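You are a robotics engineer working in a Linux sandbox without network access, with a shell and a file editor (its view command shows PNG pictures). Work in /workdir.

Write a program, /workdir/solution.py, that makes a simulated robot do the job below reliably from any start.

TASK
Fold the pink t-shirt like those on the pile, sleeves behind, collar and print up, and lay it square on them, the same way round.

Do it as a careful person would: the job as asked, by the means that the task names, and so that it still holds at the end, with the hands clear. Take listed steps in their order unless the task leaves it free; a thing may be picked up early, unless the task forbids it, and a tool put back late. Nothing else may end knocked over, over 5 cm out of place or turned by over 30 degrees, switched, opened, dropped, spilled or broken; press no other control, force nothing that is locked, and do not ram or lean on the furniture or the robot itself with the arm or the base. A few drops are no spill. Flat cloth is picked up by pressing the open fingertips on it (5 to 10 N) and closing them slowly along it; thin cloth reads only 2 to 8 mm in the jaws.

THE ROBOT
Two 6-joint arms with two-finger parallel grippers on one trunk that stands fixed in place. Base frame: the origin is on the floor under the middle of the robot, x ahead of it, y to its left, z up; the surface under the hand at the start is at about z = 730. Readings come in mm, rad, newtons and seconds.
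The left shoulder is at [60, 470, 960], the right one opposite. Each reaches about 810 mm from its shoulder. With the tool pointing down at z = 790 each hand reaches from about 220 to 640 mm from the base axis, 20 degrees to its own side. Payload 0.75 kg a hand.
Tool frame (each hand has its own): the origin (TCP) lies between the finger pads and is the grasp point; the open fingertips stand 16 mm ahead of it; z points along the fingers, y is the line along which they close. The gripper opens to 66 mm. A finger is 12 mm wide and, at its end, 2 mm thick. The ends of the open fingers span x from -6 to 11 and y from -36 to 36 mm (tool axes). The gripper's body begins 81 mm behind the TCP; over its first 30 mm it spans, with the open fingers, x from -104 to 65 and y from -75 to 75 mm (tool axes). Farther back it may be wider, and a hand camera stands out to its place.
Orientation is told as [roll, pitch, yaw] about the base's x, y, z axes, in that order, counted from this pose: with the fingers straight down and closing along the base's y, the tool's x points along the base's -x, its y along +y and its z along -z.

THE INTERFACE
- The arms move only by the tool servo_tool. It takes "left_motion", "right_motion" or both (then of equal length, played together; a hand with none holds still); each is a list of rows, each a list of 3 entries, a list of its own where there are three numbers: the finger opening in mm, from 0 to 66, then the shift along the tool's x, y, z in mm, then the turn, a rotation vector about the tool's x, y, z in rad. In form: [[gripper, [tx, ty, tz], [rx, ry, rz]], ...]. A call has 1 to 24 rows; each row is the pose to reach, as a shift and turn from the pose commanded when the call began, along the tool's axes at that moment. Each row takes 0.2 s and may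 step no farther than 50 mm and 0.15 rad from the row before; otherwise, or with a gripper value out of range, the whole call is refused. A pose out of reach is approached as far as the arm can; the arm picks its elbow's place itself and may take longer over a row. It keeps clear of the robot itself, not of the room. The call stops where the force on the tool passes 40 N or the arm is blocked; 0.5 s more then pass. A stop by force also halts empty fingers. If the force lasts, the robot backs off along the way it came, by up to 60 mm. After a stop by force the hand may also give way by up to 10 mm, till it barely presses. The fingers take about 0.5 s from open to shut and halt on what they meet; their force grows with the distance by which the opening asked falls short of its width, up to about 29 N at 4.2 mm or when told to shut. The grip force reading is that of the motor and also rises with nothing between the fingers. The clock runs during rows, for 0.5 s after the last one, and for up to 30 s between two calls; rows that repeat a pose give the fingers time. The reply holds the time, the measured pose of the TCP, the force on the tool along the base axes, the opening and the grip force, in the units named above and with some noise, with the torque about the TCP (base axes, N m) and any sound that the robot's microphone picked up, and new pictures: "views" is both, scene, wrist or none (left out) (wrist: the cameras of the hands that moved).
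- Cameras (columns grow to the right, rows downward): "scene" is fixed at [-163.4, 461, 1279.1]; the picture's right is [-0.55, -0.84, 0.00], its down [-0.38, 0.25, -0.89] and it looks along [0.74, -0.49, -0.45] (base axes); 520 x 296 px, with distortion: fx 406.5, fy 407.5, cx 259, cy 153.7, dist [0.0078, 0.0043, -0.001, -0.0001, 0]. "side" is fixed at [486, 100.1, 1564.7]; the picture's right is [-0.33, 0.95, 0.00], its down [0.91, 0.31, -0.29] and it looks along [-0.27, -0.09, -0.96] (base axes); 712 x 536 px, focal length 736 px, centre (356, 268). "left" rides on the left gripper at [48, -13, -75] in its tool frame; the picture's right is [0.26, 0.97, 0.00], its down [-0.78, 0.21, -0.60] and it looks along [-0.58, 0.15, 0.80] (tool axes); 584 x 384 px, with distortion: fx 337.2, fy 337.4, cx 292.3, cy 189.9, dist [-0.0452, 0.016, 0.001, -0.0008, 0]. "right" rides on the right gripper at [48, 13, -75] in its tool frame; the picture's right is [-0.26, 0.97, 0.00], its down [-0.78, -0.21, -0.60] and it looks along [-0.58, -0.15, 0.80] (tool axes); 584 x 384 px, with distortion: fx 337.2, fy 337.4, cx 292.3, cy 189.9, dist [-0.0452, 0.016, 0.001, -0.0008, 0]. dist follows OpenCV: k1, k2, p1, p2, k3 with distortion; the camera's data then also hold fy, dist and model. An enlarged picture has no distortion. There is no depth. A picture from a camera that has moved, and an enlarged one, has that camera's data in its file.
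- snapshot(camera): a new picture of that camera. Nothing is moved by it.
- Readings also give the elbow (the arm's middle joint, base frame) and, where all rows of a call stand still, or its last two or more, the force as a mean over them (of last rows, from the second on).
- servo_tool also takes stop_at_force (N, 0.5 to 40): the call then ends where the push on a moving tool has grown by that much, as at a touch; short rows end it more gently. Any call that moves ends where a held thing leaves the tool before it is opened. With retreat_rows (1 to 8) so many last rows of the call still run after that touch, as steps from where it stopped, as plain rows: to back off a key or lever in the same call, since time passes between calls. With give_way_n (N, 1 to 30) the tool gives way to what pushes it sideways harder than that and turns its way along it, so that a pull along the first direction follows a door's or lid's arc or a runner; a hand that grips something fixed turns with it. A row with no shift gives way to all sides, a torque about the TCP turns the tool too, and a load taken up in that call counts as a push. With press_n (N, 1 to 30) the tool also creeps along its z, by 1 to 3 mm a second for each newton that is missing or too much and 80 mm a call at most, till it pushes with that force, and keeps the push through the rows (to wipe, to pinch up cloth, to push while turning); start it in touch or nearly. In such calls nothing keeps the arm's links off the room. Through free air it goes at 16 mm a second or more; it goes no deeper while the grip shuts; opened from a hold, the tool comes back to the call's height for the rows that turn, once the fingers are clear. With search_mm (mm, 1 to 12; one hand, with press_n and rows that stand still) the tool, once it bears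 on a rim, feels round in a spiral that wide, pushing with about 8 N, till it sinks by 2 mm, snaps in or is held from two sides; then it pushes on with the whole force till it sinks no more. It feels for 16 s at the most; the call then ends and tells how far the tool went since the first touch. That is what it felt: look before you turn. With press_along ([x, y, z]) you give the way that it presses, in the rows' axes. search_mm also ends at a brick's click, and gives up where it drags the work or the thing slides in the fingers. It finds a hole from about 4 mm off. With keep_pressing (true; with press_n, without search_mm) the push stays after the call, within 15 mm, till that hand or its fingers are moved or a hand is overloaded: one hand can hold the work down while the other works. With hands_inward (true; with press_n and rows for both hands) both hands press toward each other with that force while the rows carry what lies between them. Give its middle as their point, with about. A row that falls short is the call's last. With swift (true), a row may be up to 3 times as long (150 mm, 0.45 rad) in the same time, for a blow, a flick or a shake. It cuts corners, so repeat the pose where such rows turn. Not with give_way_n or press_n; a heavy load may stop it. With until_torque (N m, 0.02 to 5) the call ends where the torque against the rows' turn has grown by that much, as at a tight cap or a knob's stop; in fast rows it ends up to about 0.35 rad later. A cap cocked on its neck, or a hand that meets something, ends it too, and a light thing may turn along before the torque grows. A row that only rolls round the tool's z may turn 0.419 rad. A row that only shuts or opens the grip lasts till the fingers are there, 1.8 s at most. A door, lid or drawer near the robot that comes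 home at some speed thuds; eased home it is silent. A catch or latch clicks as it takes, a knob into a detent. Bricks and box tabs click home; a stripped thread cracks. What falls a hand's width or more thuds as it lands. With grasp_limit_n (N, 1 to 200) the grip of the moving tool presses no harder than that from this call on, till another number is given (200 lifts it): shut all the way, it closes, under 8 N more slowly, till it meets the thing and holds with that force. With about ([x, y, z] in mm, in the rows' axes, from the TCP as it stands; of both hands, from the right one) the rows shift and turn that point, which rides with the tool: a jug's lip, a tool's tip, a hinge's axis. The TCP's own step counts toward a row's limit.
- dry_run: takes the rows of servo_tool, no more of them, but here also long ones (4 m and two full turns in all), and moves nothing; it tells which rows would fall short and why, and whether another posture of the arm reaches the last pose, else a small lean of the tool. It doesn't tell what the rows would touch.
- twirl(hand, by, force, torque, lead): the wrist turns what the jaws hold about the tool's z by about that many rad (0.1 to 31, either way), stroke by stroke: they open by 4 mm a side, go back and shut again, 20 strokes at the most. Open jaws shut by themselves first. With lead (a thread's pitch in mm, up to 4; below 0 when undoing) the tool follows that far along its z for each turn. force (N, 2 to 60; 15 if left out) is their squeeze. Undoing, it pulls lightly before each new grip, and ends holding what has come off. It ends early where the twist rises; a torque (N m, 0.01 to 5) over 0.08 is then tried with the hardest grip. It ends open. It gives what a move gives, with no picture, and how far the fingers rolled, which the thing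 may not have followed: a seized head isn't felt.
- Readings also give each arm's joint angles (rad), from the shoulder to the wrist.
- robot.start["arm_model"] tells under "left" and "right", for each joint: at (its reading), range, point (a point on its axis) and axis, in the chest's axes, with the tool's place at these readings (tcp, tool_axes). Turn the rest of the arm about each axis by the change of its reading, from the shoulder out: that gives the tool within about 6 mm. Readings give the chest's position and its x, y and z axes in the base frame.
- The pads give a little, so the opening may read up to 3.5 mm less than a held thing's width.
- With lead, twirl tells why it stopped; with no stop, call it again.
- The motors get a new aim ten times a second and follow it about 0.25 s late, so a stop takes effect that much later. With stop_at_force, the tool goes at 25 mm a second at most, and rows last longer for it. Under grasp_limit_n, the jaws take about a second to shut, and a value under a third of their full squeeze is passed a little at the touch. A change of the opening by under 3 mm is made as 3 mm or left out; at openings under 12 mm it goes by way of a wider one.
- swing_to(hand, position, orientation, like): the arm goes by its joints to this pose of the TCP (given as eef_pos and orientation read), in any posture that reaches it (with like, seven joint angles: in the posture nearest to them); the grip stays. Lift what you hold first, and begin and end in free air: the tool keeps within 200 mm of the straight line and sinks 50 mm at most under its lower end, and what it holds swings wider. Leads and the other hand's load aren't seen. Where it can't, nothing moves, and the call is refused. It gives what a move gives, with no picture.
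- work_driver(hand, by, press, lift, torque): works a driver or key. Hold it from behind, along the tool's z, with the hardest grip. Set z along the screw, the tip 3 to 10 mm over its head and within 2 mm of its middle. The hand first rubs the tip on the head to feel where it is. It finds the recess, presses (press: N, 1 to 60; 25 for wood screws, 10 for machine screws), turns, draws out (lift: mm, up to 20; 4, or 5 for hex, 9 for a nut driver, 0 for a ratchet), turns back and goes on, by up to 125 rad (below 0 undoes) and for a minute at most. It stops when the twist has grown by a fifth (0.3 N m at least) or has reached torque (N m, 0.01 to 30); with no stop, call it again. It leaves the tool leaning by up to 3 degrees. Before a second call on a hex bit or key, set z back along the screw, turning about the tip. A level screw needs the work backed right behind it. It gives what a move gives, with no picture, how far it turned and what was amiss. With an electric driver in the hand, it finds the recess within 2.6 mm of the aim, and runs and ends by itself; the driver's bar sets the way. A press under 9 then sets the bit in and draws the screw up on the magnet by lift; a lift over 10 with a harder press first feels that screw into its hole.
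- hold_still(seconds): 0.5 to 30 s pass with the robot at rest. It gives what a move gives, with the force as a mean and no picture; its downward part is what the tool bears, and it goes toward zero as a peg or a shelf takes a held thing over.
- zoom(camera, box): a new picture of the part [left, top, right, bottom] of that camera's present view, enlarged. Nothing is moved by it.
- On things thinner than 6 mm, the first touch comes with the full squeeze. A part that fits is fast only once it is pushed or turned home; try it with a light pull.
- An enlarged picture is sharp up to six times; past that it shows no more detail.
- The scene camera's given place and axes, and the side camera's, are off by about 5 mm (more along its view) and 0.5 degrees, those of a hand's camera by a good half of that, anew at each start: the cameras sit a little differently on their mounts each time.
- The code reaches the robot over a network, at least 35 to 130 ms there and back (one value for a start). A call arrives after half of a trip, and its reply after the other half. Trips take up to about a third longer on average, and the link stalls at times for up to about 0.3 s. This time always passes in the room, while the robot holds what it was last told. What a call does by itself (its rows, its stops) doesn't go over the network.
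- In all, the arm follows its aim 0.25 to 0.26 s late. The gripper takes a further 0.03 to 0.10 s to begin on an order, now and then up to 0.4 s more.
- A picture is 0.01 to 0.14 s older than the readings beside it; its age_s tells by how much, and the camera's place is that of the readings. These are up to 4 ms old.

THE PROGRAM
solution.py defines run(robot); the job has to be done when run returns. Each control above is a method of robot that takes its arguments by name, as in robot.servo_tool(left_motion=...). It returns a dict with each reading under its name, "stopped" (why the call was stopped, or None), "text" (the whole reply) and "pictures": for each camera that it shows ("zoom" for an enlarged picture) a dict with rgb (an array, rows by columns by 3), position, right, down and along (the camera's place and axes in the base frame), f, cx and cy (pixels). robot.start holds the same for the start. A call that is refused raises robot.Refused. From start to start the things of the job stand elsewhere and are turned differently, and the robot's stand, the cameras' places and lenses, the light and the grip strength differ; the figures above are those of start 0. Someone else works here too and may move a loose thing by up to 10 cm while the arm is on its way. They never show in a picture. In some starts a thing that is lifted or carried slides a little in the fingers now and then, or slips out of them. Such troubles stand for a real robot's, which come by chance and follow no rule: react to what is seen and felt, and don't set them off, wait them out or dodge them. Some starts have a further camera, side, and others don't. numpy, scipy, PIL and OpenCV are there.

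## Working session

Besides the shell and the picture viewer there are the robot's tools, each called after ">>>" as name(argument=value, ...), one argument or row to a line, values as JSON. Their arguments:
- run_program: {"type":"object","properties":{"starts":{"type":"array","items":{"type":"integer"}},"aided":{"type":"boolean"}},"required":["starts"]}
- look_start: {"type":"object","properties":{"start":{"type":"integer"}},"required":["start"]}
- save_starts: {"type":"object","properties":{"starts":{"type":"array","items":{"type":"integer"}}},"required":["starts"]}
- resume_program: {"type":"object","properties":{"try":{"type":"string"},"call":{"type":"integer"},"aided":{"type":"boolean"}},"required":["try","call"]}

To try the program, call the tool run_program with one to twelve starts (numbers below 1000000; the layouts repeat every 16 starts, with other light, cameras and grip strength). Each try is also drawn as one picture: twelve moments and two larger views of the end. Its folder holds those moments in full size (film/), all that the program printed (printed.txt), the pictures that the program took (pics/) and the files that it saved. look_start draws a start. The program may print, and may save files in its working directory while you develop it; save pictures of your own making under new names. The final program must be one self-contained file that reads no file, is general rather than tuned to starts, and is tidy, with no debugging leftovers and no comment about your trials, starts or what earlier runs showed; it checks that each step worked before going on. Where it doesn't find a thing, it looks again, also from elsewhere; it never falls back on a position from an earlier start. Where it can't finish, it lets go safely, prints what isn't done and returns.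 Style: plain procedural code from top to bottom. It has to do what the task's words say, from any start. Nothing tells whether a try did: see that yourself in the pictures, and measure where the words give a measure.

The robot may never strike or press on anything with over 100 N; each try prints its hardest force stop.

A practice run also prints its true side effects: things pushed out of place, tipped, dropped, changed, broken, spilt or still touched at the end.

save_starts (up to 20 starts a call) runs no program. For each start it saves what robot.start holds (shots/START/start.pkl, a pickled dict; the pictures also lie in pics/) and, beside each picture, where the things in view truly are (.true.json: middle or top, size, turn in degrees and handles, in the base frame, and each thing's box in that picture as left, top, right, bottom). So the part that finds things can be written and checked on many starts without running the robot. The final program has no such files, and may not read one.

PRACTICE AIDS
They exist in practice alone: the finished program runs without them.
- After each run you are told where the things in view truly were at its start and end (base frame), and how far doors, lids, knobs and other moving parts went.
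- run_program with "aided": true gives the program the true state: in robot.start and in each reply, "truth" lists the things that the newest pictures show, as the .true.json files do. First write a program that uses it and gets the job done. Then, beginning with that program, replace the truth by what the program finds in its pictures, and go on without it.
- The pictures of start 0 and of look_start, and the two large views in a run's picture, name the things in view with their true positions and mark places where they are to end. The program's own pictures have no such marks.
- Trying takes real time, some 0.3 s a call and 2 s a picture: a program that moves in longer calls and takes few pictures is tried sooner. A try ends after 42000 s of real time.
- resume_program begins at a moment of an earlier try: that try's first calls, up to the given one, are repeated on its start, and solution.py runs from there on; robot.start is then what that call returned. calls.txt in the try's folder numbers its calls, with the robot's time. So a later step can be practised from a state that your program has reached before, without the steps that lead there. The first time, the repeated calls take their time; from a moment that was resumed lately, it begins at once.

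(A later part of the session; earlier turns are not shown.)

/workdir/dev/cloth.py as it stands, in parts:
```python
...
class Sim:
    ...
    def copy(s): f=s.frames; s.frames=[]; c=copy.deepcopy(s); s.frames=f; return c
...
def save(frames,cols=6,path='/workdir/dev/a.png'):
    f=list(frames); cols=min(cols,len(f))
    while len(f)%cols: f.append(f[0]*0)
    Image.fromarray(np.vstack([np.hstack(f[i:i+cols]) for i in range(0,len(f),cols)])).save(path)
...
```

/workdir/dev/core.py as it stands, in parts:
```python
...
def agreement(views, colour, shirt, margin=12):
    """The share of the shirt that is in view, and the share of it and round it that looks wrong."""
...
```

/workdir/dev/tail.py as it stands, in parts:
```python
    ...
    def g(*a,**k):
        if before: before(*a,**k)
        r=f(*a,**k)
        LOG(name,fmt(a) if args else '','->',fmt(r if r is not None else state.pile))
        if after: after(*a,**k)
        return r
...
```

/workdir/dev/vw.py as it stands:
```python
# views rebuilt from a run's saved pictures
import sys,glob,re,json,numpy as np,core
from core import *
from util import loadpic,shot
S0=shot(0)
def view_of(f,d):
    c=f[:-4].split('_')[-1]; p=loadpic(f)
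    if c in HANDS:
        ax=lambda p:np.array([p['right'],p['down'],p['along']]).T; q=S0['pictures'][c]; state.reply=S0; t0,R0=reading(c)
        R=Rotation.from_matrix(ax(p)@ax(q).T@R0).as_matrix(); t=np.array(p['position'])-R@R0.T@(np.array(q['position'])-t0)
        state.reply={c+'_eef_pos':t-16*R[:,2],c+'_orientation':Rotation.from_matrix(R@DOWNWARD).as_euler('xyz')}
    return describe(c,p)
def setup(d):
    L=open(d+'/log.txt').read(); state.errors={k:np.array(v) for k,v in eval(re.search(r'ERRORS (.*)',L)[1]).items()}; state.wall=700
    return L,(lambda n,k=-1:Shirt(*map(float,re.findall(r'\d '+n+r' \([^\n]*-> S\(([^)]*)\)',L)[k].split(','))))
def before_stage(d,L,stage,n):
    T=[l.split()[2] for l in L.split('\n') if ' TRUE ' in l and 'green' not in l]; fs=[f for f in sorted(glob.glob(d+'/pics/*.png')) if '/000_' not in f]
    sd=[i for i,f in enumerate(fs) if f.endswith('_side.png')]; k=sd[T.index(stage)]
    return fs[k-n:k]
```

>>> run_program(
  starts=[83,84,86,87,88,89,90,91,92,93,94,95],
  aided=true,
)

```text
start 83: the program ran to its end; ended at 185 s after 159 calls; force stops 0; side effects: none; picture: runs/044_start83/film.png
truly, at the start (base frame, mm): stencilled pink t-shirt middle [424.0, 12.0, 732.0], its own corners (two of the hem, then the upper outer ends) [[192.0, 177.0, 732.0], [194.0, -156.0, 732.0], [540.0, -239.0, 733.0], [537.0, 265.0, 733.0]], the middle of its top edge [627.0, 13.0, 732.0], 100% lying open
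truly, at the end (base frame, mm): stencilled pink t-shirt middle [436.0, -429.0, 782.0], its own corners (two of the hem, then the upper outer ends) [[541.0, -354.0, 739.0], [497.0, -505.0, 777.0], [500.0, -445.0, 789.0], [470.0, -444.0, 779.0]], the middle of its top edge [540.0, -476.0, 773.0], 30% lying open; folded green t-shirt middle [454.0, -446.0, 761.0], turned -109.0 degrees; folded yellow t-shirt middle [463.0, -443.0, 740.0], turned -112.0 degrees; shut orange tin middle [258.0, -708.0, 740.0], turned -110.0 degrees
L 3 {}
t 184.8

start 84: the program ran to its end; ended at 188 s after 161 calls; force stops 0; side effects: none; picture: runs/044_start84/film.png
truly, at the start (base frame, mm): stencilled pink t-shirt middle [428.0, 103.0, 732.0], its own corners (two of the hem, then the upper outer ends) [[196.0, 269.0, 732.0], [197.0, -64.0, 732.0], [544.0, -149.0, 733.0], [542.0, 356.0, 733.0]], the middle of its top edge [631.0, 104.0, 732.0], 100% lying open; folded green t-shirt middle [378.0, -385.0, 761.0], turned -91.0 degrees; folded yellow t-shirt middle [388.0, -383.0, 740.0], turned -93.0 degrees
truly, at the end (base frame, mm): stencilled pink t-shirt middle [375.0, -376.0, 785.0], its own corners (two of the hem, then the upper outer ends) [[449.0, -326.0, 782.0], [462.0, -416.0, 780.0], [424.0, -342.0, 794.0], [434.0, -358.0, 773.0]], the middle of its top edge [490.0, -405.0, 773.0], 30% lying open; folded green t-shirt middle [396.0, -386.0, 761.0], turned -93.0 degrees; folded yellow t-shirt middle [406.0, -383.0, 740.0], turned -95.0 degrees; shut orange tin middle [308.0, -658.0, 740.0], turned -110.0 degrees
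L 4 {}
t 187.3

start 86: the program ran to its end; ended at 174 s after 157 calls; force stops 0; side effects: none; picture: runs/044_start86/film.png
truly, at the start (base frame, mm): stencilled pink t-shirt middle [465.0, 115.0, 732.0], its own corners (two of the hem, then the upper outer ends) [[226.0, 271.0, 732.0], [242.0, -62.0, 732.0], [592.0, -131.0, 733.0], [568.0, 373.0, 733.0]], the middle of its top edge [668.0, 125.0, 732.0], 100% lying open; folded green t-shirt middle [398.0, -393.0, 761.0], turned -101.0 degrees; folded yellow t-shirt middle [407.0, -395.0, 740.0], turned -104.0 degrees
truly, at the end (base frame, mm): stencilled pink t-shirt middle [395.0, -380.0, 787.0], its own corners (two of the hem, then the upper outer ends) [[479.0, -369.0, 780.0], [463.0, -427.0, 775.0], [452.0, -341.0, 797.0], [426.0, -396.0, 786.0]], the middle of its top edge [506.0, -410.0, 773.0], 28% lying open; folded green t-shirt middle [416.0, -388.0, 761.0], turned -100.0 degrees; folded yellow t-shirt middle [426.0, -391.0, 740.0], turned -103.0 degrees; shut orange tin middle [308.0, -658.0, 740.0], turned -110.0 degrees
L 6 {}
t 173.7

start 87: the program ran to its end; ended at 167 s after 159 calls; force stops 0; side effects: none; picture: runs/044_start87/film.png
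truly, at the start (base frame, mm): stencilled pink t-shirt middle [463.0, 129.0, 732.0], its own corners (two of the hem, then the upper outer ends) [[204.0, 248.0, 732.0], [268.0, -79.0, 732.0], [624.0, -96.0, 732.0], [527.0, 399.0, 733.0]], the middle of its top edge [662.0, 169.0, 732.0], 100% lying open; folded green t-shirt middle [440.0, -347.0, 761.0], turned -86.0 degrees; folded yellow t-shirt middle [452.0, -340.0, 740.0], turned -89.0 degrees
truly, at the end (base frame, mm): stencilled pink t-shirt middle [438.0, -336.0, 787.0], its own corners (two of the hem, then the upper outer ends) [[501.0, -283.0, 773.0], [514.0, -337.0, 776.0], [489.0, -294.0, 798.0], [505.0, -356.0, 793.0]], the middle of its top edge [548.0, -335.0, 773.0], 28% lying open; folded green t-shirt middle [457.0, -341.0, 761.0], turned -83.0 degrees; folded yellow t-shirt middle [469.0, -333.0, 740.0], turned -87.0 degrees; shut orange tin middle [308.0, -608.0, 740.0], turned -110.0 degrees; shut green tin middle [357.0, -675.0, 740.0], turned -85.0 degrees; shut purple tin middle [250.0, -670.0, 740.0], turned -78.0 degrees
L 7 {}
t 167.2

start 88: the program ran to its end; ended at 190 s after 176 calls; force stops 0; side effects: none; picture: runs/044_start88/film.png
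truly, at the start (base frame, mm): stencilled pink t-shirt middle [417.0, -122.0, 732.0], its own corners (two of the hem, then the upper outer ends) [[180.0, 37.0, 732.0], [191.0, -295.0, 732.0], [540.0, -370.0, 733.0], [522.0, 134.0, 732.0]], the middle of its top edge [620.0, -115.0, 732.0], 100% lying open
truly, at the end (base frame, mm): stencilled pink t-shirt middle [432.0, -564.0, 787.0], its own corners (two of the hem, then the upper outer ends) [[510.0, -522.0, 777.0], [514.0, -589.0, 777.0], [474.0, -513.0, 794.0], [475.0, -564.0, 779.0]], the middle of its top edge [547.0, -570.0, 773.0], 27% lying open; folded green t-shirt middle [445.0, -564.0, 761.0], turned -83.0 degrees; folded yellow t-shirt middle [457.0, -556.0, 740.0], turned -86.0 degrees
L 8 {}
t 189.9

start 89: the program ran to its end; ended at 172 s after 160 calls; force stops 0; side effects: none; picture: runs/044_start89/film.png
truly, at the start (base frame, mm): stencilled pink t-shirt middle [440.0, 121.0, 732.0], its own corners (two of the hem, then the upper outer ends) [[242.0, 326.0, 732.0], [183.0, -2.0, 732.0], [508.0, -148.0, 733.0], [598.0, 349.0, 733.0]], the middle of its top edge [640.0, 85.0, 732.0], 100% lying open
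truly, at the end (base frame, mm): stencilled pink t-shirt middle [472.0, -420.0, 785.0], its own corners (two of the hem, then the upper outer ends) [[564.0, -374.0, 775.0], [528.0, -488.0, 776.0], [551.0, -409.0, 776.0], [496.0, -437.0, 776.0]], the middle of its top edge [589.0, -452.0, 773.0], 30% lying open; folded green t-shirt middle [494.0, -427.0, 761.0], turned -99.0 degrees; folded yellow t-shirt middle [503.0, -428.0, 740.0], turned -104.0 degrees; shut orange tin middle [308.0, -658.0, 740.0], turned -110.0 degrees
L 9 {}
t 172.0

start 90: the program ran to its end; ended at 182 s after 156 calls; force stops 0; side effects: none; picture: runs/044_start90/film.png
truly, at the start (base frame, mm): stencilled pink t-shirt middle [424.0, 167.0, 732.0], its own corners (two of the hem, then the upper outer ends) [[194.0, 335.0, 732.0], [191.0, 2.0, 732.0], [537.0, -86.0, 733.0], [540.0, 419.0, 733.0]], the middle of its top edge [627.0, 166.0, 732.0], 100% lying open; folded green t-shirt middle [399.0, -294.0, 761.0], turned -107.0 degrees; folded yellow t-shirt middle [408.0, -292.0, 740.0], turned -110.0 degrees
truly, at the end (base frame, mm): stencilled pink t-shirt middle [384.0, -302.0, 786.0], its own corners (two of the hem, then the upper outer ends) [[462.0, -256.0, 776.0], [464.0, -335.0, 788.0], [441.0, -273.0, 795.0], [444.0, -313.0, 777.0]], the middle of its top edge [493.0, -342.0, 781.0], 29% lying open; folded green t-shirt middle [394.0, -303.0, 761.0], turned -100.0 degrees; folded yellow t-shirt middle [404.0, -306.0, 740.0], turned -102.0 degrees; shut orange tin middle [308.0, -608.0, 740.0], turned -110.0 degrees; shut green tin middle [357.0, -675.0, 740.0], turned -85.0 degrees; shut purple tin middle [250.0, -670.0, 740.0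], turned -78.0 degrees
L 10 {}
t 182.3

start 91: the program ran to its end; ended at 197 s after 176 calls; force stops 0; side effects: none; picture: runs/044_start91/film.png
truly, at the start (base frame, mm): stencilled pink t-shirt middle [464.0, -64.0, 732.0], its own corners (two of the hem, then the upper outer ends) [[233.0, 103.0, 732.0], [232.0, -230.0, 732.0], [578.0, -317.0, 733.0], [579.0, 188.0, 733.0]], the middle of its top edge [667.0, -64.0, 732.0], 100% lying open; folded green t-shirt middle [453.0, -518.0, 761.0], turned -89.0 degrees; folded yellow t-shirt middle [463.0, -514.0, 740.0], turned -92.0 degrees
truly, at the end (base frame, mm): stencilled pink t-shirt middle [441.0, -506.0, 785.0], its own corners (two of the hem, then the upper outer ends) [[524.0, -433.0, 776.0], [526.0, -554.0, 776.0], [502.0, -481.0, 782.0], [472.0, -517.0, 778.0]], the middle of its top edge [556.0, -508.0, 773.0], 29% lying open; folded green t-shirt middle [455.0, -511.0, 761.0], turned -89.0 degrees; folded yellow t-shirt middle [466.0, -504.0, 740.0], turned -92.0 degrees
L 11 {}
t 197.1

start 92: the program ran to its end; ended at 202 s after 169 calls; force stops 0; side effects: none; picture: runs/044_start92/film.png
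truly, at the start (base frame, mm): stencilled pink t-shirt middle [481.0, 138.0, 732.0], its own corners (two of the hem, then the upper outer ends) [[270.0, 330.0, 732.0], [232.0, -1.0, 732.0], [567.0, -125.0, 733.0], [623.0, 376.0, 733.0]], the middle of its top edge [683.0, 116.0, 732.0], 100% lying open; folded green t-shirt middle [540.0, -391.0, 761.0], turned -115.0 degrees
truly, at the end (base frame, mm): stencilled pink t-shirt middle [508.0, -381.0, 785.0], its own corners (two of the hem, then the upper outer ends) [[600.0, -301.0, 783.0], [576.0, -446.0, 774.0], [566.0, -356.0, 790.0], [558.0, -409.0, 777.0]], the middle of its top edge [624.0, -413.0, 773.0], 30% lying open; folded green t-shirt middle [521.0, -378.0, 761.0], turned -98.0 degrees; folded yellow t-shirt middle [529.0, -382.0, 740.0], turned -97.0 degrees; shut orange tin middle [358.0, -658.0, 740.0], turned -110.0 degrees
L 12 {}
t 201.5

start 93: the program ran to its end; ended at 188 s after 173 calls; force stops 0; side effects: none; picture: runs/044_start93/film.png
truly, at the start (base frame, mm): stencilled pink t-shirt middle [499.0, -105.0, 732.0], its own corners (two of the hem, then the upper outer ends) [[305.0, 103.0, 732.0], [239.0, -223.0, 732.0], [562.0, -375.0, 733.0], [661.0, 120.0, 733.0]], the middle of its top edge [698.0, -145.0, 732.0], 100% lying open; folded green t-shirt middle [474.0, -528.0, 761.0], turned -60.0 degrees
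truly, at the end (base frame, mm): stencilled pink t-shirt middle [471.0, -521.0, 786.0], its own corners (two of the hem, then the upper outer ends) [[511.0, -441.0, 773.0], [545.0, -518.0, 773.0], [502.0, -472.0, 785.0], [521.0, -505.0, 781.0]], the middle of its top edge [580.0, -481.0, 773.0], 29% lying open; folded green t-shirt middle [486.0, -515.0, 761.0], turned -61.0 degrees; folded yellow t-shirt middle [494.0, -509.0, 740.0], turned -64.0 degrees
L 13 {}
t 187.7

start 94: the program ran to its end; ended at 183 s after 162 calls; force stops 0; side effects: none; picture: runs/044_start94/film.png
truly, at the start (base frame, mm): stencilled pink t-shirt middle [449.0, -34.0, 732.0], its own corners (two of the hem, then the upper outer ends) [[225.0, 142.0, 732.0], [211.0, -191.0, 732.0], [553.0, -291.0, 733.0], [574.0, 213.0, 733.0]], the middle of its top edge [652.0, -43.0, 732.0], 100% lying open; folded green t-shirt middle [383.0, -454.0, 761.0], turned -99.0 degrees; folded yellow t-shirt middle [393.0, -457.0, 740.0], turned -101.0 degrees
truly, at the end (base frame, mm): stencilled pink t-shirt middle [377.0, -447.0, 788.0], its own corners (two of the hem, then the upper outer ends) [[463.0, -444.0, 776.0], [444.0, -482.0, 775.0], [449.0, -416.0, 790.0], [408.0, -483.0, 787.0]], the middle of its top edge [497.0, -468.0, 773.0], 27% lying open; folded green t-shirt middle [397.0, -456.0, 761.0], turned -100.0 degrees; folded yellow t-shirt middle [408.0, -458.0, 740.0], turned -103.0 degrees
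L 14 {}
t 182.5

start 95: the program ran to its end; ended at 176 s after 162 calls; force stops 0; side effects: none; picture: runs/044_start95/film.png
truly, at the start (base frame, mm): stencilled pink t-shirt middle [453.0, 49.0, 732.0], its own corners (two of the hem, then the upper outer ends) [[213.0, 203.0, 732.0], [231.0, -130.0, 732.0], [582.0, -196.0, 733.0], [554.0, 308.0, 733.0]], the middle of its top edge [656.0, 61.0, 732.0], 100% lying open; folded green t-shirt middle [433.0, -476.0, 761.0], turned -78.0 degrees
truly, at the end (base frame, mm): stencilled pink t-shirt middle [440.0, 117.0, 737.0], its own corners (two of the hem, then the upper outer ends) [[207.0, 131.0, 732.0], [216.0, 52.0, 732.0], [551.0, 172.0, 739.0], [546.0, 185.0, 731.0]], the middle of its top edge [635.0, 143.0, 732.0], 54% lying open; folded green t-shirt middle [445.0, -457.0, 761.0], turned -78.0 degrees; folded yellow t-shirt middle [457.0, -447.0, 740.0], turned -80.0 degrees
L 15 {}
The pink t-shirt isn't folded square on the pile: it couldn't be lifted by its middle.
t 176.3
```

```bash
cd /workdir/dev; rm -f a.png; python3 me.py 044 | cut -c1-130; python3 sk.py 044 v 2>&1 | tail -22
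```

```text
044_83  size 232x225 w 202/208/230 edges L+38 R +4 N +8 F-12 out 16, 4 fill 0.81 neck  91,  0 h37 CUT 
044_84  size 216x239 w 196/202/213 edges L+20 R +8 N +8 F +2 out  7, 6 fill 0.87 neck  95,-14 h39 
044_86  size 193x228 w 181/186/193 edges L +6 R -2 N +6 F -6 out  7, 1 fill 0.90 neck  92, -5 h35 
044_87  size 184x222 w 171/172/175 edges L+16 R-20 N +6 F-12 out  8, 6 fill 0.87 neck  91, -4 h41 CUT 
044_88  size 188x229 w 175/181/184 edges L +2 R -4 N +4 F -4 out  2, 5 fill 0.89 neck 100,-20 h37 
044_89  size 212x240 w 185/198/210 edges L +8 R+14 N+16 F -6 out  8, 7 fill 0.86 neck  98, -9 h37 
044_90  size 202x231 w 185/194/202 edges L+12 R +2 N +4 F -2 out  7, 1 fill 0.89 neck 104,-20 h38 
044_91  size 210x227 w 195/202/210 edges L+16 R +4 N -4 F +2 out  7, 1 fill 0.90 neck 101,  1 h37 
044_92  size 227x237 w 181/199/226 edges L+18 R+20 N -4 F+12 out 18,11 fill 0.80 neck 105,-22 h41 
044_93  size 212x245 w 186/191/209 edges L +8 R+16 N+12 F +4 out 11,10 fill 0.84 neck  98,-17 h40 
044_94  size 190x237 w 177/179/189 edges L+12 R-10 N+12 F -4 out  7, 2 fill 0.87 neck 101,  8 h41 CUT 
044_83    0   -2   -3    2   -3   -1    0   12    0   38  -13   -3    4
044_84    1   -1   -2    3    0   -5  -16   12  -14   18  -23  -17   13
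044_86   -3   -3   -2    3    5   -2   14   -0   -5   -0    5    6    2
044_87    2   -1   -1    3   -1  -18    7   20   -4   26  -13   -6    1
044_88   -1    2   -1    2    3   -8   11    7  -20   -0   -7    6    8
044_89   -0   -1    0    2    4   -2   -2    2   -9    5   -5   18    4
044_90   -2   -0   -2    2    1  -12   -9    5  -20   20  -20  -17   10
044_91    1    1   -1    1    2    0    4    4    1   17   -2   -2    1
044_92   -2   -0   -2    1    1   -9  -28    0  -22   12  -32    0    5
044_93    3    5    3    0    1   -8  -11    8  -17   10  -17   10    1
044_94    1    1    1    1    2   -6   12   -4    8    4   14   11    5
d_free d_open d_shut vmid dz neck0 dneckTop dhemTop neckEnd hemEnd skew hemdu hemdu0 11
[  0.1   0.   -1.    1.9   1.4  -6.5  -1.5   6.   -9.3  13.5 -10.3   0.6   5. ]
[ 1.6  2.   1.7  1.   2.1  5.1 12.5  6.5  9.5 11.2 12.6 10.5  3.8]
[ 0.   -0.16  0.1   0.28  0.32  0.16  1.   -0.06  0.64 -0.25  0.88  0.35 -0.32]
[ 0.41 -0.08 -0.24  0.37 -0.67 -0.44 -0.06  1.   -0.1   0.65 -0.43 -0.51  0.02]
[ 0.32 -0.29  0.08  0.03 -0.09  0.37  0.64 -0.1   1.    0.18  0.75  0.25 -0.42]
[ 0.06 -0.06  0.32  0.05  0.49  0.39  0.88 -0.43  0.75 -0.43  1.    0.55 -0.33]
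[  0.47 -10.37]
[ -0.39 -10.29]
[ 2.37 -7.93]Traceback (most recent call last):
  File "/workdir/dev/me.py", line 31, in <module>
    t,im=measure(f,g,C,top); nm=d.split('/')[-1].replace('start',''); note=open(d+'/printed.txt').readline().strip().replace("'",'').split('{')[-1][:-1].replace(' ','').replace('_TILT','')[:44]
         ~~~~~~~^^^^^^^^^^^
  File "/workdir/dev/me.py", line 19, in measure
    lab,n=ndimage.label(m); m=ndimage.binary_fill_holes(lab==1+np.argmax(np.bincount(lab.ravel())[1:])); cut=(ndimage.binary_dilation(m,iterations=3)&~ok).any()
                                                               ~~~~~~~~~^^^^^^^^^^^^^^^^^^^^^^^^^^^^^^
    return _wrapfunc(a, 'argmax', axis=axis, out=out, **kwds)
    return bound(*args, **kwds)
ValueError: attempt to get argmax of an empty sequence
```

```bash
cd /workdir/runs/044_start95; grep -n "draw_pile" log.txt | head; awk '/ draw_pile /{f=1} f' log.txt | grep -v "search\|refine" | cut -c1-170 | head -120
```

```text
120:112.4 draw_pile () -> S(286,-186,18,2,89,0,225,34)
121:112.4   TRUE draw_pile [[207,131,732],[216,52,732],[551,172,739],[546,185,731],[635,143,732]] [440,117,737] 756
135:119.1 draw_pile () -> S(286,-185,18,2,89,0,225,34)
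136:119.1   TRUE draw_pile [[207,131,732],[216,52,732],[551,172,739],[546,185,731],[635,143,732]] [440,117,737] 756
155:128.6 draw_pile () -> S(286,-185,18,2,89,0,225,34)
156:128.6   TRUE draw_pile [[207,131,732],[216,52,732],[551,172,739],[546,185,731],[635,143,732]] [440,117,737] 756
175:138.4 draw_pile () -> S(286,-184,18,2,89,0,225,34)
176:138.4   TRUE draw_pile [[207,131,732],[216,52,732],[551,172,739],[546,185,731],[635,143,732]] [440,117,737] 756
195:148.1 draw_pile () -> S(286,-185,18,2,89,0,225,34)
196:148.1   TRUE draw_pile [[207,131,732],[216,52,732],[551,172,739],[546,185,731],[635,143,732]] [440,117,737] 756
112.4 draw_pile () -> S(286,-186,18,2,89,0,225,34)
112.4   TRUE draw_pile [[207,131,732],[216,52,732],[551,172,739],[546,185,731],[635,143,732]] [440,117,737] 756
112.4   TRUE green [398,-153,761] -72.0
115.7     . 11  l[409,156,809]w49.5/0F[1,-1,3] r[417,68,812]w49.9/0F[-8,-8,1]
115.7 agreement ((),green,S(286,-186,18,2,89,0,225,34),20) -> (0.52,0.25)
115.7 agreement ((),green,S(290,-190,21,2,89,0,225,34),25) -> (0.55,0.25)
119.1     . 11  l[408,156,808]w49.5/0F[1,-1,2] r[347,-212,1073]w65.9/0F[1,0,-4]
119.1 agreement ((),green,S(286,-185,18,2,89,0,225,34)) -> (1.00,0.00)
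119.1 agreement ((),green,S(286,-185,18,2,89,0,225,34)) -> (1.00,0.00)
119.1 find_pile () -> S(286,-185,18,2,89,0,225,34)
119.1   TRUE find_pile [[207,131,732],[216,52,732],[551,172,739],[546,185,731],[635,143,732]] [440,117,737] 756
119.1   TRUE green [398,-153,761] -72.0
119.1 draw_pile () -> S(286,-185,18,2,89,0,225,34)
119.1   TRUE draw_pile [[207,131,732],[216,52,732],[551,172,739],[546,185,731],[635,143,732]] [440,117,737] 756
119.1   TRUE green [398,-153,761] -72.0
122.0     . 8  l[379,240,1058]w65.5/0F[-5,4,-4] r[345,-78,1081]w65.9/0F[-6,-9,-6]
122.0 agreement ((),pink,S(427,116,9,2,92,-4,0,10)) -> (1.00,0.00)
122.0 agreement ((),pink,S(427,116,9,2,92,-4,0,10)) -> (1.00,0.00)
125.1     . 9  l[412,158,807]w49.5/0F[0,-1,2] r[413,70,801]w49.9/0F[-7,-7,2]
125.1 agreement ((),green,S(286,-185,18,2,89,0,225,34),20) -> (0.52,0.27)
125.1 agreement ((),green,S(290,-190,21,2,89,0,225,34),25) -> (0.55,0.28)
128.6     . 11  l[412,158,806]w49.5/0F[1,0,2] r[349,-213,1072]w65.9/0F[0,0,-3]
128.6 agreement ((),green,S(286,-185,18,2,89,0,225,34)) -> (1.00,0.00)
128.6 agreement ((),green,S(286,-185,18,2,89,0,225,34)) -> (1.00,0.00)
128.6 find_pile () -> S(286,-185,18,2,89,0,225,34)
128.6   TRUE find_pile [[207,131,732],[216,52,732],[551,172,739],[546,185,731],[635,143,732]] [440,117,737] 756
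128.6   TRUE green [398,-153,761] -72.0
128.6 draw_pile () -> S(286,-185,18,2,89,0,225,34)
128.6   TRUE draw_pile [[207,131,732],[216,52,732],[551,172,739],[546,185,731],[635,143,732]] [440,117,737] 756
128.6   TRUE green [398,-153,761] -72.0
131.6     . 8  l[378,242,1056]w65.5/0F[-5,5,-3] r[347,-79,1081]w65.9/0F[-5,-8,-5]
131.6 agreement ((),pink,S(427,116,9,2,93,-3,0,10)) -> (1.00,0.00)
131.6 agreement ((),pink,S(427,116,9,2,93,-3,0,10)) -> (1.00,0.00)
135.0     . 9  l[406,156,806]w49.5/0F[1,-1,3] r[414,74,801]w49.9/0F[-7,-7,2]
135.0 agreement ((),green,S(286,-185,18,2,89,0,225,34),20) -> (0.51,0.28)
135.0 agreement ((),green,S(290,-190,21,2,89,0,225,34),25) -> (0.55,0.29)
138.4     . 11  l[406,157,805]w49.5/0F[1,0,1] r[347,-216,1076]w65.9/0F[0,-1,-3]
138.4 agreement ((),green,S(286,-184,18,2,89,0,225,34)) -> (1.00,0.00)
138.4 agreement ((),green,S(286,-184,18,2,89,0,225,34)) -> (1.00,0.00)
138.4 find_pile () -> S(286,-184,18,2,89,0,225,34)
138.4   TRUE find_pile [[207,131,732],[216,52,732],[551,172,739],[546,185,731],[635,143,732]] [440,117,737] 756
138.4   TRUE green [398,-153,761] -72.0
138.4 draw_pile () -> S(286,-184,18,2,89,0,225,34)
138.4   TRUE draw_pile [[207,131,732],[216,52,732],[551,172,739],[546,185,731],[635,143,732]] [440,117,737] 756
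138.4   TRUE green [398,-153,761] -72.0
141.4     . 8  l[377,240,1057]w65.5/0F[-5,6,-3] r[347,-74,1079]w65.9/0F[-6,-10,-5]
141.4 agreement ((),pink,S(427,116,9,2,93,-4,0,10)) -> (1.00,0.00)
141.4 agreement ((),pink,S(427,116,9,2,93,-4,0,10)) -> (1.00,0.00)
144.6     . 9  l[408,158,807]w49.5/0F[1,-2,2] r[413,71,802]w49.9/0F[-7,-7,2]
144.6 agreement ((),green,S(286,-184,18,2,89,0,225,34),20) -> (0.52,0.26)
144.6 agreement ((),green,S(290,-190,21,2,89,0,225,34),25) -> (0.56,0.29)
148.1     . 11  l[407,158,806]w49.5/0F[0,-1,1] r[346,-216,1074]w65.9/0F[0,0,-3]
148.1 agreement ((),green,S(286,-185,18,2,89,0,225,34)) -> (1.00,0.00)
148.1 agreement ((),green,S(286,-185,18,2,89,0,225,34)) -> (1.00,0.00)
148.1 find_pile () -> S(286,-185,18,2,89,0,225,34)
148.1   TRUE find_pile [[207,131,732],[216,52,732],[551,172,739],[546,185,731],[635,143,732]] [440,117,737] 756
148.1   TRUE green [398,-153,761] -72.0
148.1 draw_pile () -> S(286,-185,18,2,89,0,225,34)
148.1   TRUE draw_pile [[207,131,732],[216,52,732],[551,172,739],[546,185,731],[635,143,732]] [440,117,737] 756
148.1   TRUE green [398,-153,761] -72.0
151.1     . 8  l[379,241,1054]w65.5/0F[-4,4,-2] r[347,-76,1080]w65.9/0F[-5,-8,-6]
151.1 agreement ((),pink,S(427,116,9,2,93,-3,0,10)) -> (1.00,0.00)
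151.1 agreement ((),pink,S(427,116,9,2,93,-3,0,10)) -> (1.00,0.00)
154.2     . 9  l[333,375,1022]w65.5/0F[4,-2,2] r[330,-371,1016]w65.9/0F[4,3,2]
154.2 stand_clear () -> S(286,-185,18,2,89,0,225,34)
154.2   TRUE stand_clear [[207,131,732],[216,52,732],[551,172,739],[546,185,731],[635,143,732]] [440,117,737] 756
154.2   TRUE green [398,-153,761] -72.0
159.1     . 20  l[332,375,1021]w65.5/0F[4,-2,2] r[360,-45,827]w65.9/0F[-5,-11,1]
160.3     . 3  l[332,375,1021]w65.5/0F[2,-1,1] r[356,-33,757]w65.9/0F[-6,-12,2]
161.3     . 2  l[332,375,1021]w65.5/0F[3,-2,1] r[358,-33,742]w65.9/0F[-4,-5,2]
162.3     . 2  l[332,375,1021]w65.5/0F[3,0,2] r[357,-52,738]w65.9/0F[3,12,0]
164.3     . 7  l[332,375,1021]w65.5/0F[3,-1,0] r[408,-172,738]w65.9/0F[5,7,1]
166.4     . 7  l[332,376,1021]w65.5/0F[3,-2,0] r[408,-280,738]w65.9/0F[5,5,-1]
168.2     . 6  l[332,376,1021]w65.5/0F[2,-1,0] r[408,-365,738]w65.9/0F[4,4,-2]
169.7     . 4  l[332,376,1021]w65.5/0F[1,-2,1] r[401,-344,823]w65.9/0F[-1,0,-3]
169.7 push_pile (S(286,-185,18,2,89,0,225,34)) -> S(320,-491,10,2,89,0,225,34)
169.7   TRUE push_pile [[207,131,732],[216,52,732],[551,172,739],[546,185,731],[635,143,732]] [440,117,737] 756
169.7   TRUE green [445,-457,761] -78.0
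172.1     . 8  l[332,376,1021]w65.5/0F[2,-1,0] r[423,-389,1092]w65.9/0F[-7,0,-4]
172.1 agreement ((),green,S(334,-486,15,2,89,0,225,34)) -> (1.00,0.00)
172.1 agreement ((),green,S(334,-486,15,2,89,0,225,34)) -> (1.00,0.00)
176.3     . 16  l[332,380,1021]w65.5/0F[4,-3,2] r[335,-382,1020]w65.9/0F[5,1,3]
176.3 stand_clear () -> S(286,-185,18,2,89,0,225,34)
176.3   TRUE stand_clear [[207,131,732],[216,52,732],[551,172,739],[546,185,731],[635,143,732]] [440,117,737] 756
176.3   TRUE green [445,-457,761] -78.0
176.3 ERRORS {'left': [2.97852, 1.61009, 1.09035, -0.00206, 0.0018, 0.00015, 3.5801, 1.38612, -0.62068, 0.01886, -0.00534, -0.01064, -0.03945, 0.06559, -0.04421], 'right'
176.3 errors [3,2,1,0,0,0,4,1,-1,1,0,-1,-2,4,-3] [-2,3,0,0,0,0,-1,-1,1,0,0,0,2,1,-4] [-1,0,0,0,0,0]
```

```bash
cd /workdir/dev; rm -f a.png b.png; python3 - <<'E'
from vw import *
from PIL import Image
d='../runs/044_start95'; L,g=setup(d); P=g('draw_pile')
fs=[f for f in sorted(glob.glob(d+'/pics/*_scene.png'))]; f=fs[-2]; print(f)
v=view_of(f,d); print(agreement([v],'green',P,20))
im=np.array(Image.open(f).convert('RGB')); m=im.copy(); m[v.colours['green']]=(0,255,0); m[v.hidden]=(0,0,255)
Image.fromarray(np.vstack([im,m])).resize((1040,1184)).save('b.png')
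E
sed -i 's/m=ndimage.binary_fill_holes(lab==1+np.argmax(np.bincount(lab.ravel())\[1:\]))/m=ndimage.binary_fill_holes(lab==(1+np.argmax(np.bincount(lab.ravel())[1:]) if n else 0))/' me.py; python3 me.py 044 >/dev/null; ls a.png
```

```text
../runs/044_start95/pics/152_scene.png
a.pngTraceback (most recent call last):
  File "<stdin>", line 5, in <module>
  File "/workdir/dev/core.py", line 461, in agreement
    cloth, _, band = zones(shirt, GRID, margin)
                     ~~~~~^^^^^^^^^^^^^^^^^^^^^
  File "/workdir/dev/core.py", line 422, in zones
    distance = outside(shirt, points)
  File "/workdir/dev/core.py", line 156, in outside
    return np.max([whole, shirt.start - u, v - edge, -v - edge][:2 + shirt.folds], 0)
                  ~~~~~~~~~~~~~~~~~~~~~~~~~~~~~~~~~~~~~~~~~~~~~^^^^^^^^^^^^^^^^^^
TypeError: slice indices must be integers or None or have an __index__ method
```

View /workdir/dev/b.png

```text
The path /workdir/dev/b.png does not exist. Please provide a valid path.
```

View /workdir/dev/a.png

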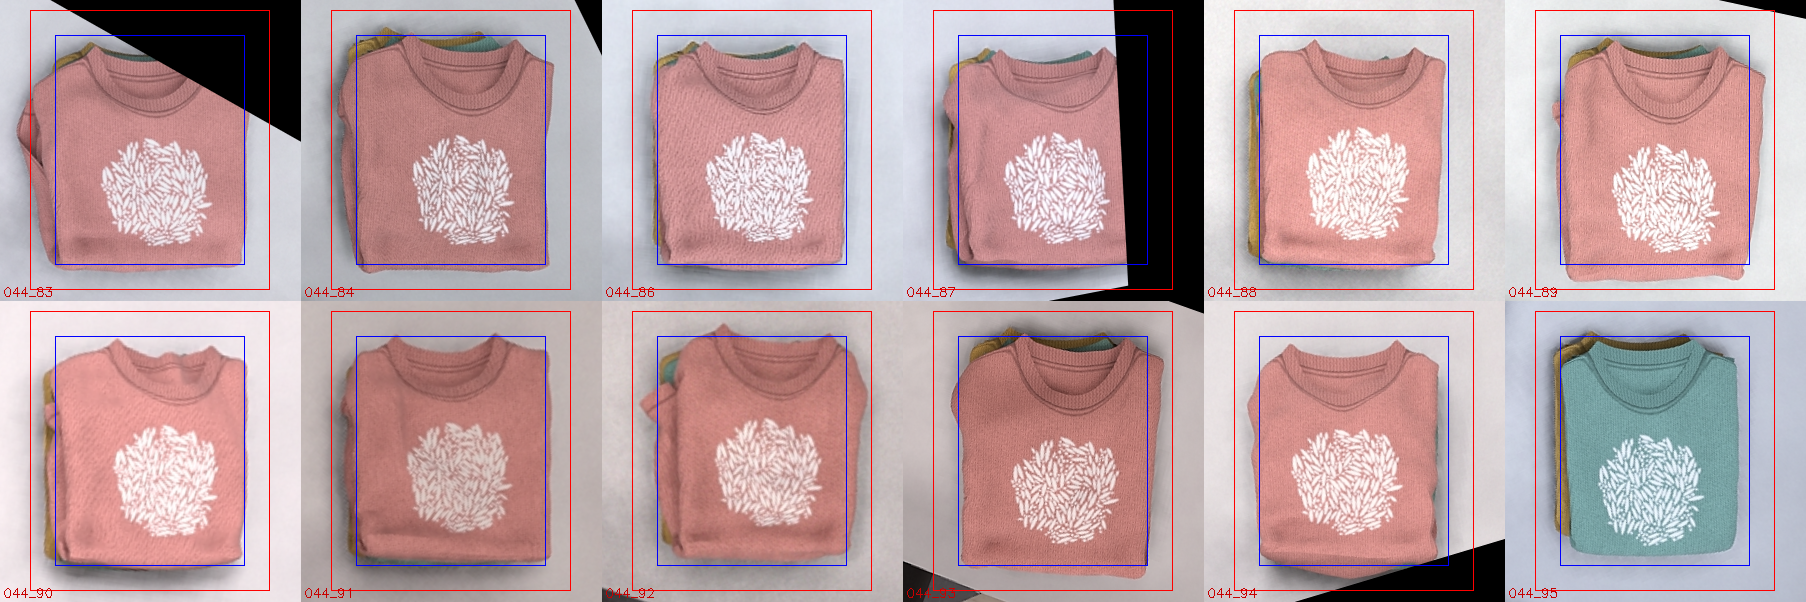

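```bash
cd /workdir/dev; sed -i 's/(lambda n,k=-1:Shirt(\*map(float,/(lambda n,k=-1:Shirt(*map(int,/' vw.py; rm -f b.png; python3 - <<'E'
from vw import *
from PIL import Image
d='../runs/044_start95'; L,g=setup(d); P=g('draw_pile')
fs=[f for f in sorted(glob.glob(d+'/pics/*_scene.png'))]; f=fs[-2]; print(f)
v=view_of(f,d); print(agreement([v],'green',P,20))
im=np.array(Image.open(f).convert('RGB')); m=im.copy(); m[v.colours['green']]=(0,255,0); m[v.hidden]=(0,0,255)
Image.fromarray(np.vstack([im,m])).resize((780,888)).save('b.png')
E
cat geo.py; grep -h "agreement ((),green.*,20) ->" ../runs/0{38,42,43,44}*/log.txt | sed 's/.*-> //' | sort | uniq -c | sort -k2 | awk '{printf "%s×%s ",$1,$2}'
```

```text
../runs/044_start95/pics/152_scene.png
(np.float64(0.5227882037533512), np.float64(0.2693877551020408))
import re,glob,json,sys,numpy as np
from core import *
# v of: hem L, hem R, sleeve R, sleeve L, neck relative to fitted middle; fitted width
for d in sorted(glob.glob(f'../runs/{sys.argv[1]}_*'),key=lambda d:int(d.split('start')[1])):
    L=open(d+'/log.txt').read().split('\n'); out=[]
    for i,l in enumerate(L):
        m=re.match(r' *[\d.]+ (fold_side|slide_shirt|lay_on_pile) .*-> S\(([^)]*)\)',l)
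        if not m: continue
        S=Shirt(*map(float,m[2].split(',')))
        if not S.folds: continue
        w=L[i+1].split(); C=np.array(json.loads(w[3]),float)
        if m[1]=='lay_on_pile':
            if 'green' not in L[i+2]: continue
            g=L[i+2].split(); S=placed(S,np.array(json.loads(g[3])[:2],float),float(g[4])+90)
        u,v=on_shirt(S,C[:,:2]); out.append('w%3.0f/%2.0f h%3.0f,%4.0f s%3.0f,%3.0f n%3.0f z%d'%(S.width,S.taper,v[0],v[1],v[3],v[2],v[4],int(w[5])-730))
    print(d.split('start')[1].ljust(3),' | '.join(out))
6×(0.00,0.00) 1×(0.05,0.00) 1×(0.11,0.02) 1×(0.18,0.15) 1×(0.24,0.04) 1×(0.25,0.00) 1×(0.34,0.00) 1×(0.49,0.00) 1×(0.49,0.19) 1×(0.51,0.28) 1×(0.52,0.00) 1×(0.52,0.25) 1×(0.52,0.26) 1×(0.52,0.27) 1×(0.58,0.00) 1×(0.64,0.00) 1×(0.65,0.00) 1×(0.73,0.00) 1×(0.78,0.00) 2×(0.80,0.00) 1×(0.87,0.00) 2×(0.88,0.00) 1×(0.89,0.00) 1×(0.90,0.00) 3×(0.92,0.00) 1×(0.97,0.00) 4×(0.99,0.00) 12×(1.00,0.00) 
```

View /workdir/dev/b.png

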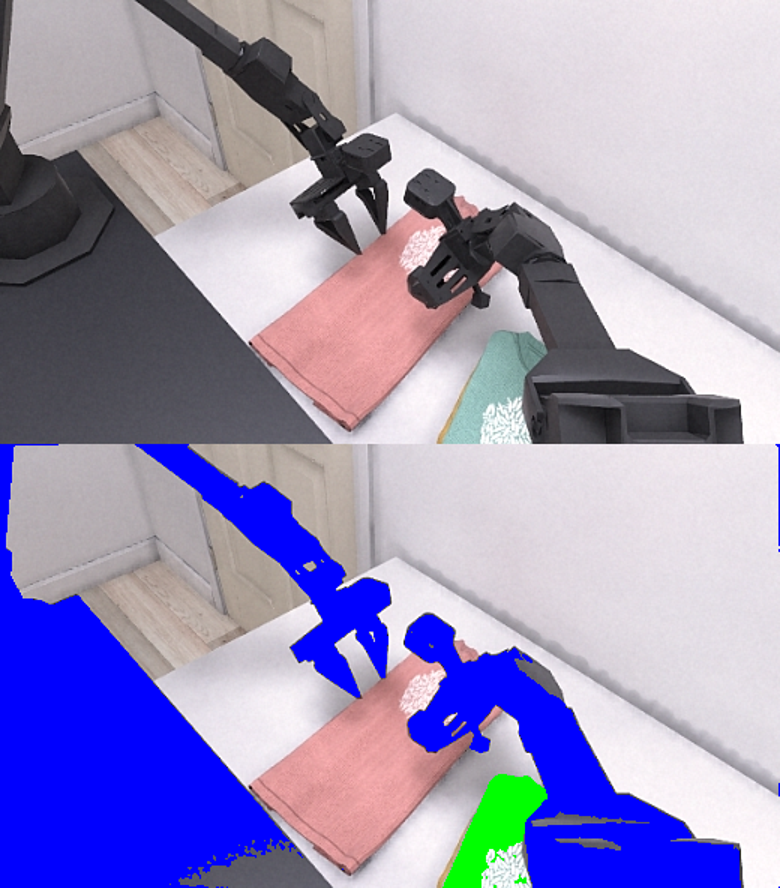

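```bash
cd /workdir/dev; sed -i 's/map(float,m\[2\]/map(int,m[2]/' geo.py; for r in 038 044; do python3 geo.py $r; echo; done
```

```text
48  w 81/ 1 h 36,-170 s-48,-254 n-10 z22 | w 86/-4 h 36, -36 s-61, 28 n -1 z26 | w 86/-5 h 23, -38 s-71, 16 n-11 z24 | w 82/10 h 27, -42 s  4, 18 n-30 z83
49  w 84/-2 h 35,-169 s-40,-255 n -8 z21 | w 86/-1 h 38, -31 s-45, 49 n -1 z30 | w 89/-4 h 35, -32 s-47, 44 n -9 z27 | w 89/16 h 35, -53 s -7, 36 n-26 z82
50  w 83/-5 h 41,-171 s-50,-260 n -9 z21 | w 83/-3 h 22, -32 s-64, 42 n -4 z28 | w 82/-7 h 30, -26 s-58, 41 n-10 z23 | w 83/18 h 55, -56 s-28, 38 n  0 z90
51  w 81/ 3 h 32,-175 s-48,-261 n-11 z21 | w 85/-4 h 29, -37 s-63, 43 n -5 z29 | w 85/-5 h 32, -25 s-59, 46 n -8 z24 | w 85/10 h 22, -25 s-40, 45 n-12 z85
52  w 82/ 2 h 34,-173 s-33,-256 n -9 z22 | w 88/-4 h 44, -32 s-38, 36 n -6 z28 | w 89/-4 h 41, -30 s-39, 34 n-10 z24 | w 87/13 h 39, -22 s  3, 28 n-24 z83
53  w 85/-2 h 30,-178 s -7,-262 n-20 z23 | w 87/-3 h 25, -40 s-12, 21 n -6 z30 | w 88/-5 h 30, -31 s -9, 21 n-15 z24 | w 90/ 7 h 39, -33 s 29, 39 n-15 z85
54  w 90/-1 h 61,-172 s-45,-258 n -6 z28 | w 93/-5 h 64, -66 s-48, 46 n-10 z30 | w 93/-6 h 66, -63 s-50, 43 n-17 z30 | w 98/ 1 h 49, -46 s 15, 33 n-14 z81
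55  w 81/ 2 h 36,-171 s-51,-260 n -9 z22 | w 88/-5 h 38, -36 s-57, 34 n -6 z29 | w 87/-6 h 44, -23 s-50, 37 n -7 z25 | w 90/10 h 50, -24 s-34, 29 n -7 z83
56  w 82/-8 h 41,-172 s-50,-263 n-17 z23 | w 85/-5 h 36, -42 s-60, 26 n-11 z30 | w 84/-11 h 37, -36 s-65, 20 n-21 z24 | w 91/ 6 h 22, -40 s-22, 46 n-15 z83
57  w 85/-1 h 38,-176 s-50,-261 n-10 z28 | w 89/-3 h 44, -39 s-58, 49 n  1 z25 | w 91/-5 h 57, -32 s-54, 50 n  1 z25 | w 93/ 3 h 36, -42 s  5, 44 n -1 z80
58  w 81/ 1 h 41,-168 s-45,-254 n -3 z21 | w 86/-5 h 45, -33 s-55, 45 n  6 z29 | w 86/-4 h 35, -30 s-55, 42 n  1 z27 | w 89/13 h 52, -30 s-30, 42 n-13 z82
61  w 80/-2 h 25,-179 s-54,-265 n-15 z23 | w 87/-5 h 33, -40 s-63, 37 n -6 z30 | w 89/-6 h 43, -31 s-48, 43 n  1 z28 | w 91/ 4 h 51, -28 s-18, 17 n -4 z87

83  w 84/-3 h 85,-175 s-48,-262 n-10 z27 | w 87/-2 h 88, -35 s-50, 38 n -0 z31 | w 92/-10 h 87, -39 s-43, 41 n -1 z25 | w103/23 h118, -42 s  6, 17 n  0 z79
84  w 82/ 4 h 34,-168 s 41,-251 n -4 z23 | w 89/ 0 h 43, -29 s 39, 60 n -0 z27 | w 91/-1 h 39, -33 s 33, 52 n -5 z24 | w 89/19 h 62, -27 s 29, 45 n-14 z81
86  w 85/-2 h 44,-173 s-49,-261 n -8 z25 | w 91/-4 h 48, -43 s-50, 55 n -5 z23 | w 90/-5 h 51, -34 s-40, 64 n -2 z25 | w 92/ 7 h 30, -30 s -7, 52 n -5 z77
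87  w 83/-1 h 46,-166 s-48,-261 n-14 z23 | w 87/-7 h 47, -56 s-64, 47 n-12 z34 | w 88/-9 h 50, -52 s-66, 40 n-18 z30 | w 96/ 3 h 54,  -2 s-20, 44 n -4 z83
88  w 79/-1 h 33,-171 s-48,-264 n-17 z20 | w 83/-6 h 32, -43 s-56, 25 n -0 z34 | w 84/-12 h 43, -34 s-52, 25 n -8 z25 | w 87/10 h 33, -34 s -4, 46 n-20 z79
89  w 87/-1 h 41,-175 s-46,-260 n -9 z24 | w 92/-1 h 34, -47 s-51, 47 n -2 z22 | w 92/-4 h 48, -34 s-45, 52 n -2 z21 | w 87/21 h 64, -55 s-10, 27 n -9 z79
90  w 84/-3 h 49,-170 s-37,-257 n-12 z21 | w 89/-2 h 49, -36 s-41, 53 n -5 z25 | w 90/-4 h 49, -33 s-45, 47 n-12 z23 | w 90/16 h 59, -19 s -1, 38 n-20 z80
91  w 87/-6 h 63,-172 s-54,-257 n -5 z26 | w 92/-2 h 63, -37 s-53, 46 n  5 z28 | w 94/-3 h 55, -28 s-48, 49 n  0 z20 | w 97/ 1 h 77, -44 s -7, 29 n  1 z79
92  w 80/-5 h 34,-171 s-49,-257 n-10 z26 | w 87/-6 h 33, -38 s-54, 37 n -4 z27 | w 87/-9 h 30, -44 s-58, 35 n -9 z23 | w 91/12 h 86, -61 s-26, 28 n-22 z83
93  w 84/ 0 h 30,-172 s-57,-259 n-12 z21 | w 88/-2 h 32, -36 s-60, 38 n -4 z29 | w 90/-5 h 42, -39 s-56, 38 n -8 z27 | w 93/ 8 h 51, -32 s -8, 29 n-17 z82
94  w 81/-4 h 34,-173 s-50,-257 n -4 z22 | w 87/-6 h 41, -42 s-59, 40 n -2 z26 | w 87/-9 h 46, -38 s-57, 34 n -6 z23 | w 87/14 h 25, -16 s-25, 48 n  8 z83
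95  w 85/ 4 h 29,-178 s 45,-264 n-13 z21 | w 89/ 1 h 34, -34 s 47, 32 n -6 z30 | w 93/-4 h 49, -30 s 50, 36 n -6 z26
```

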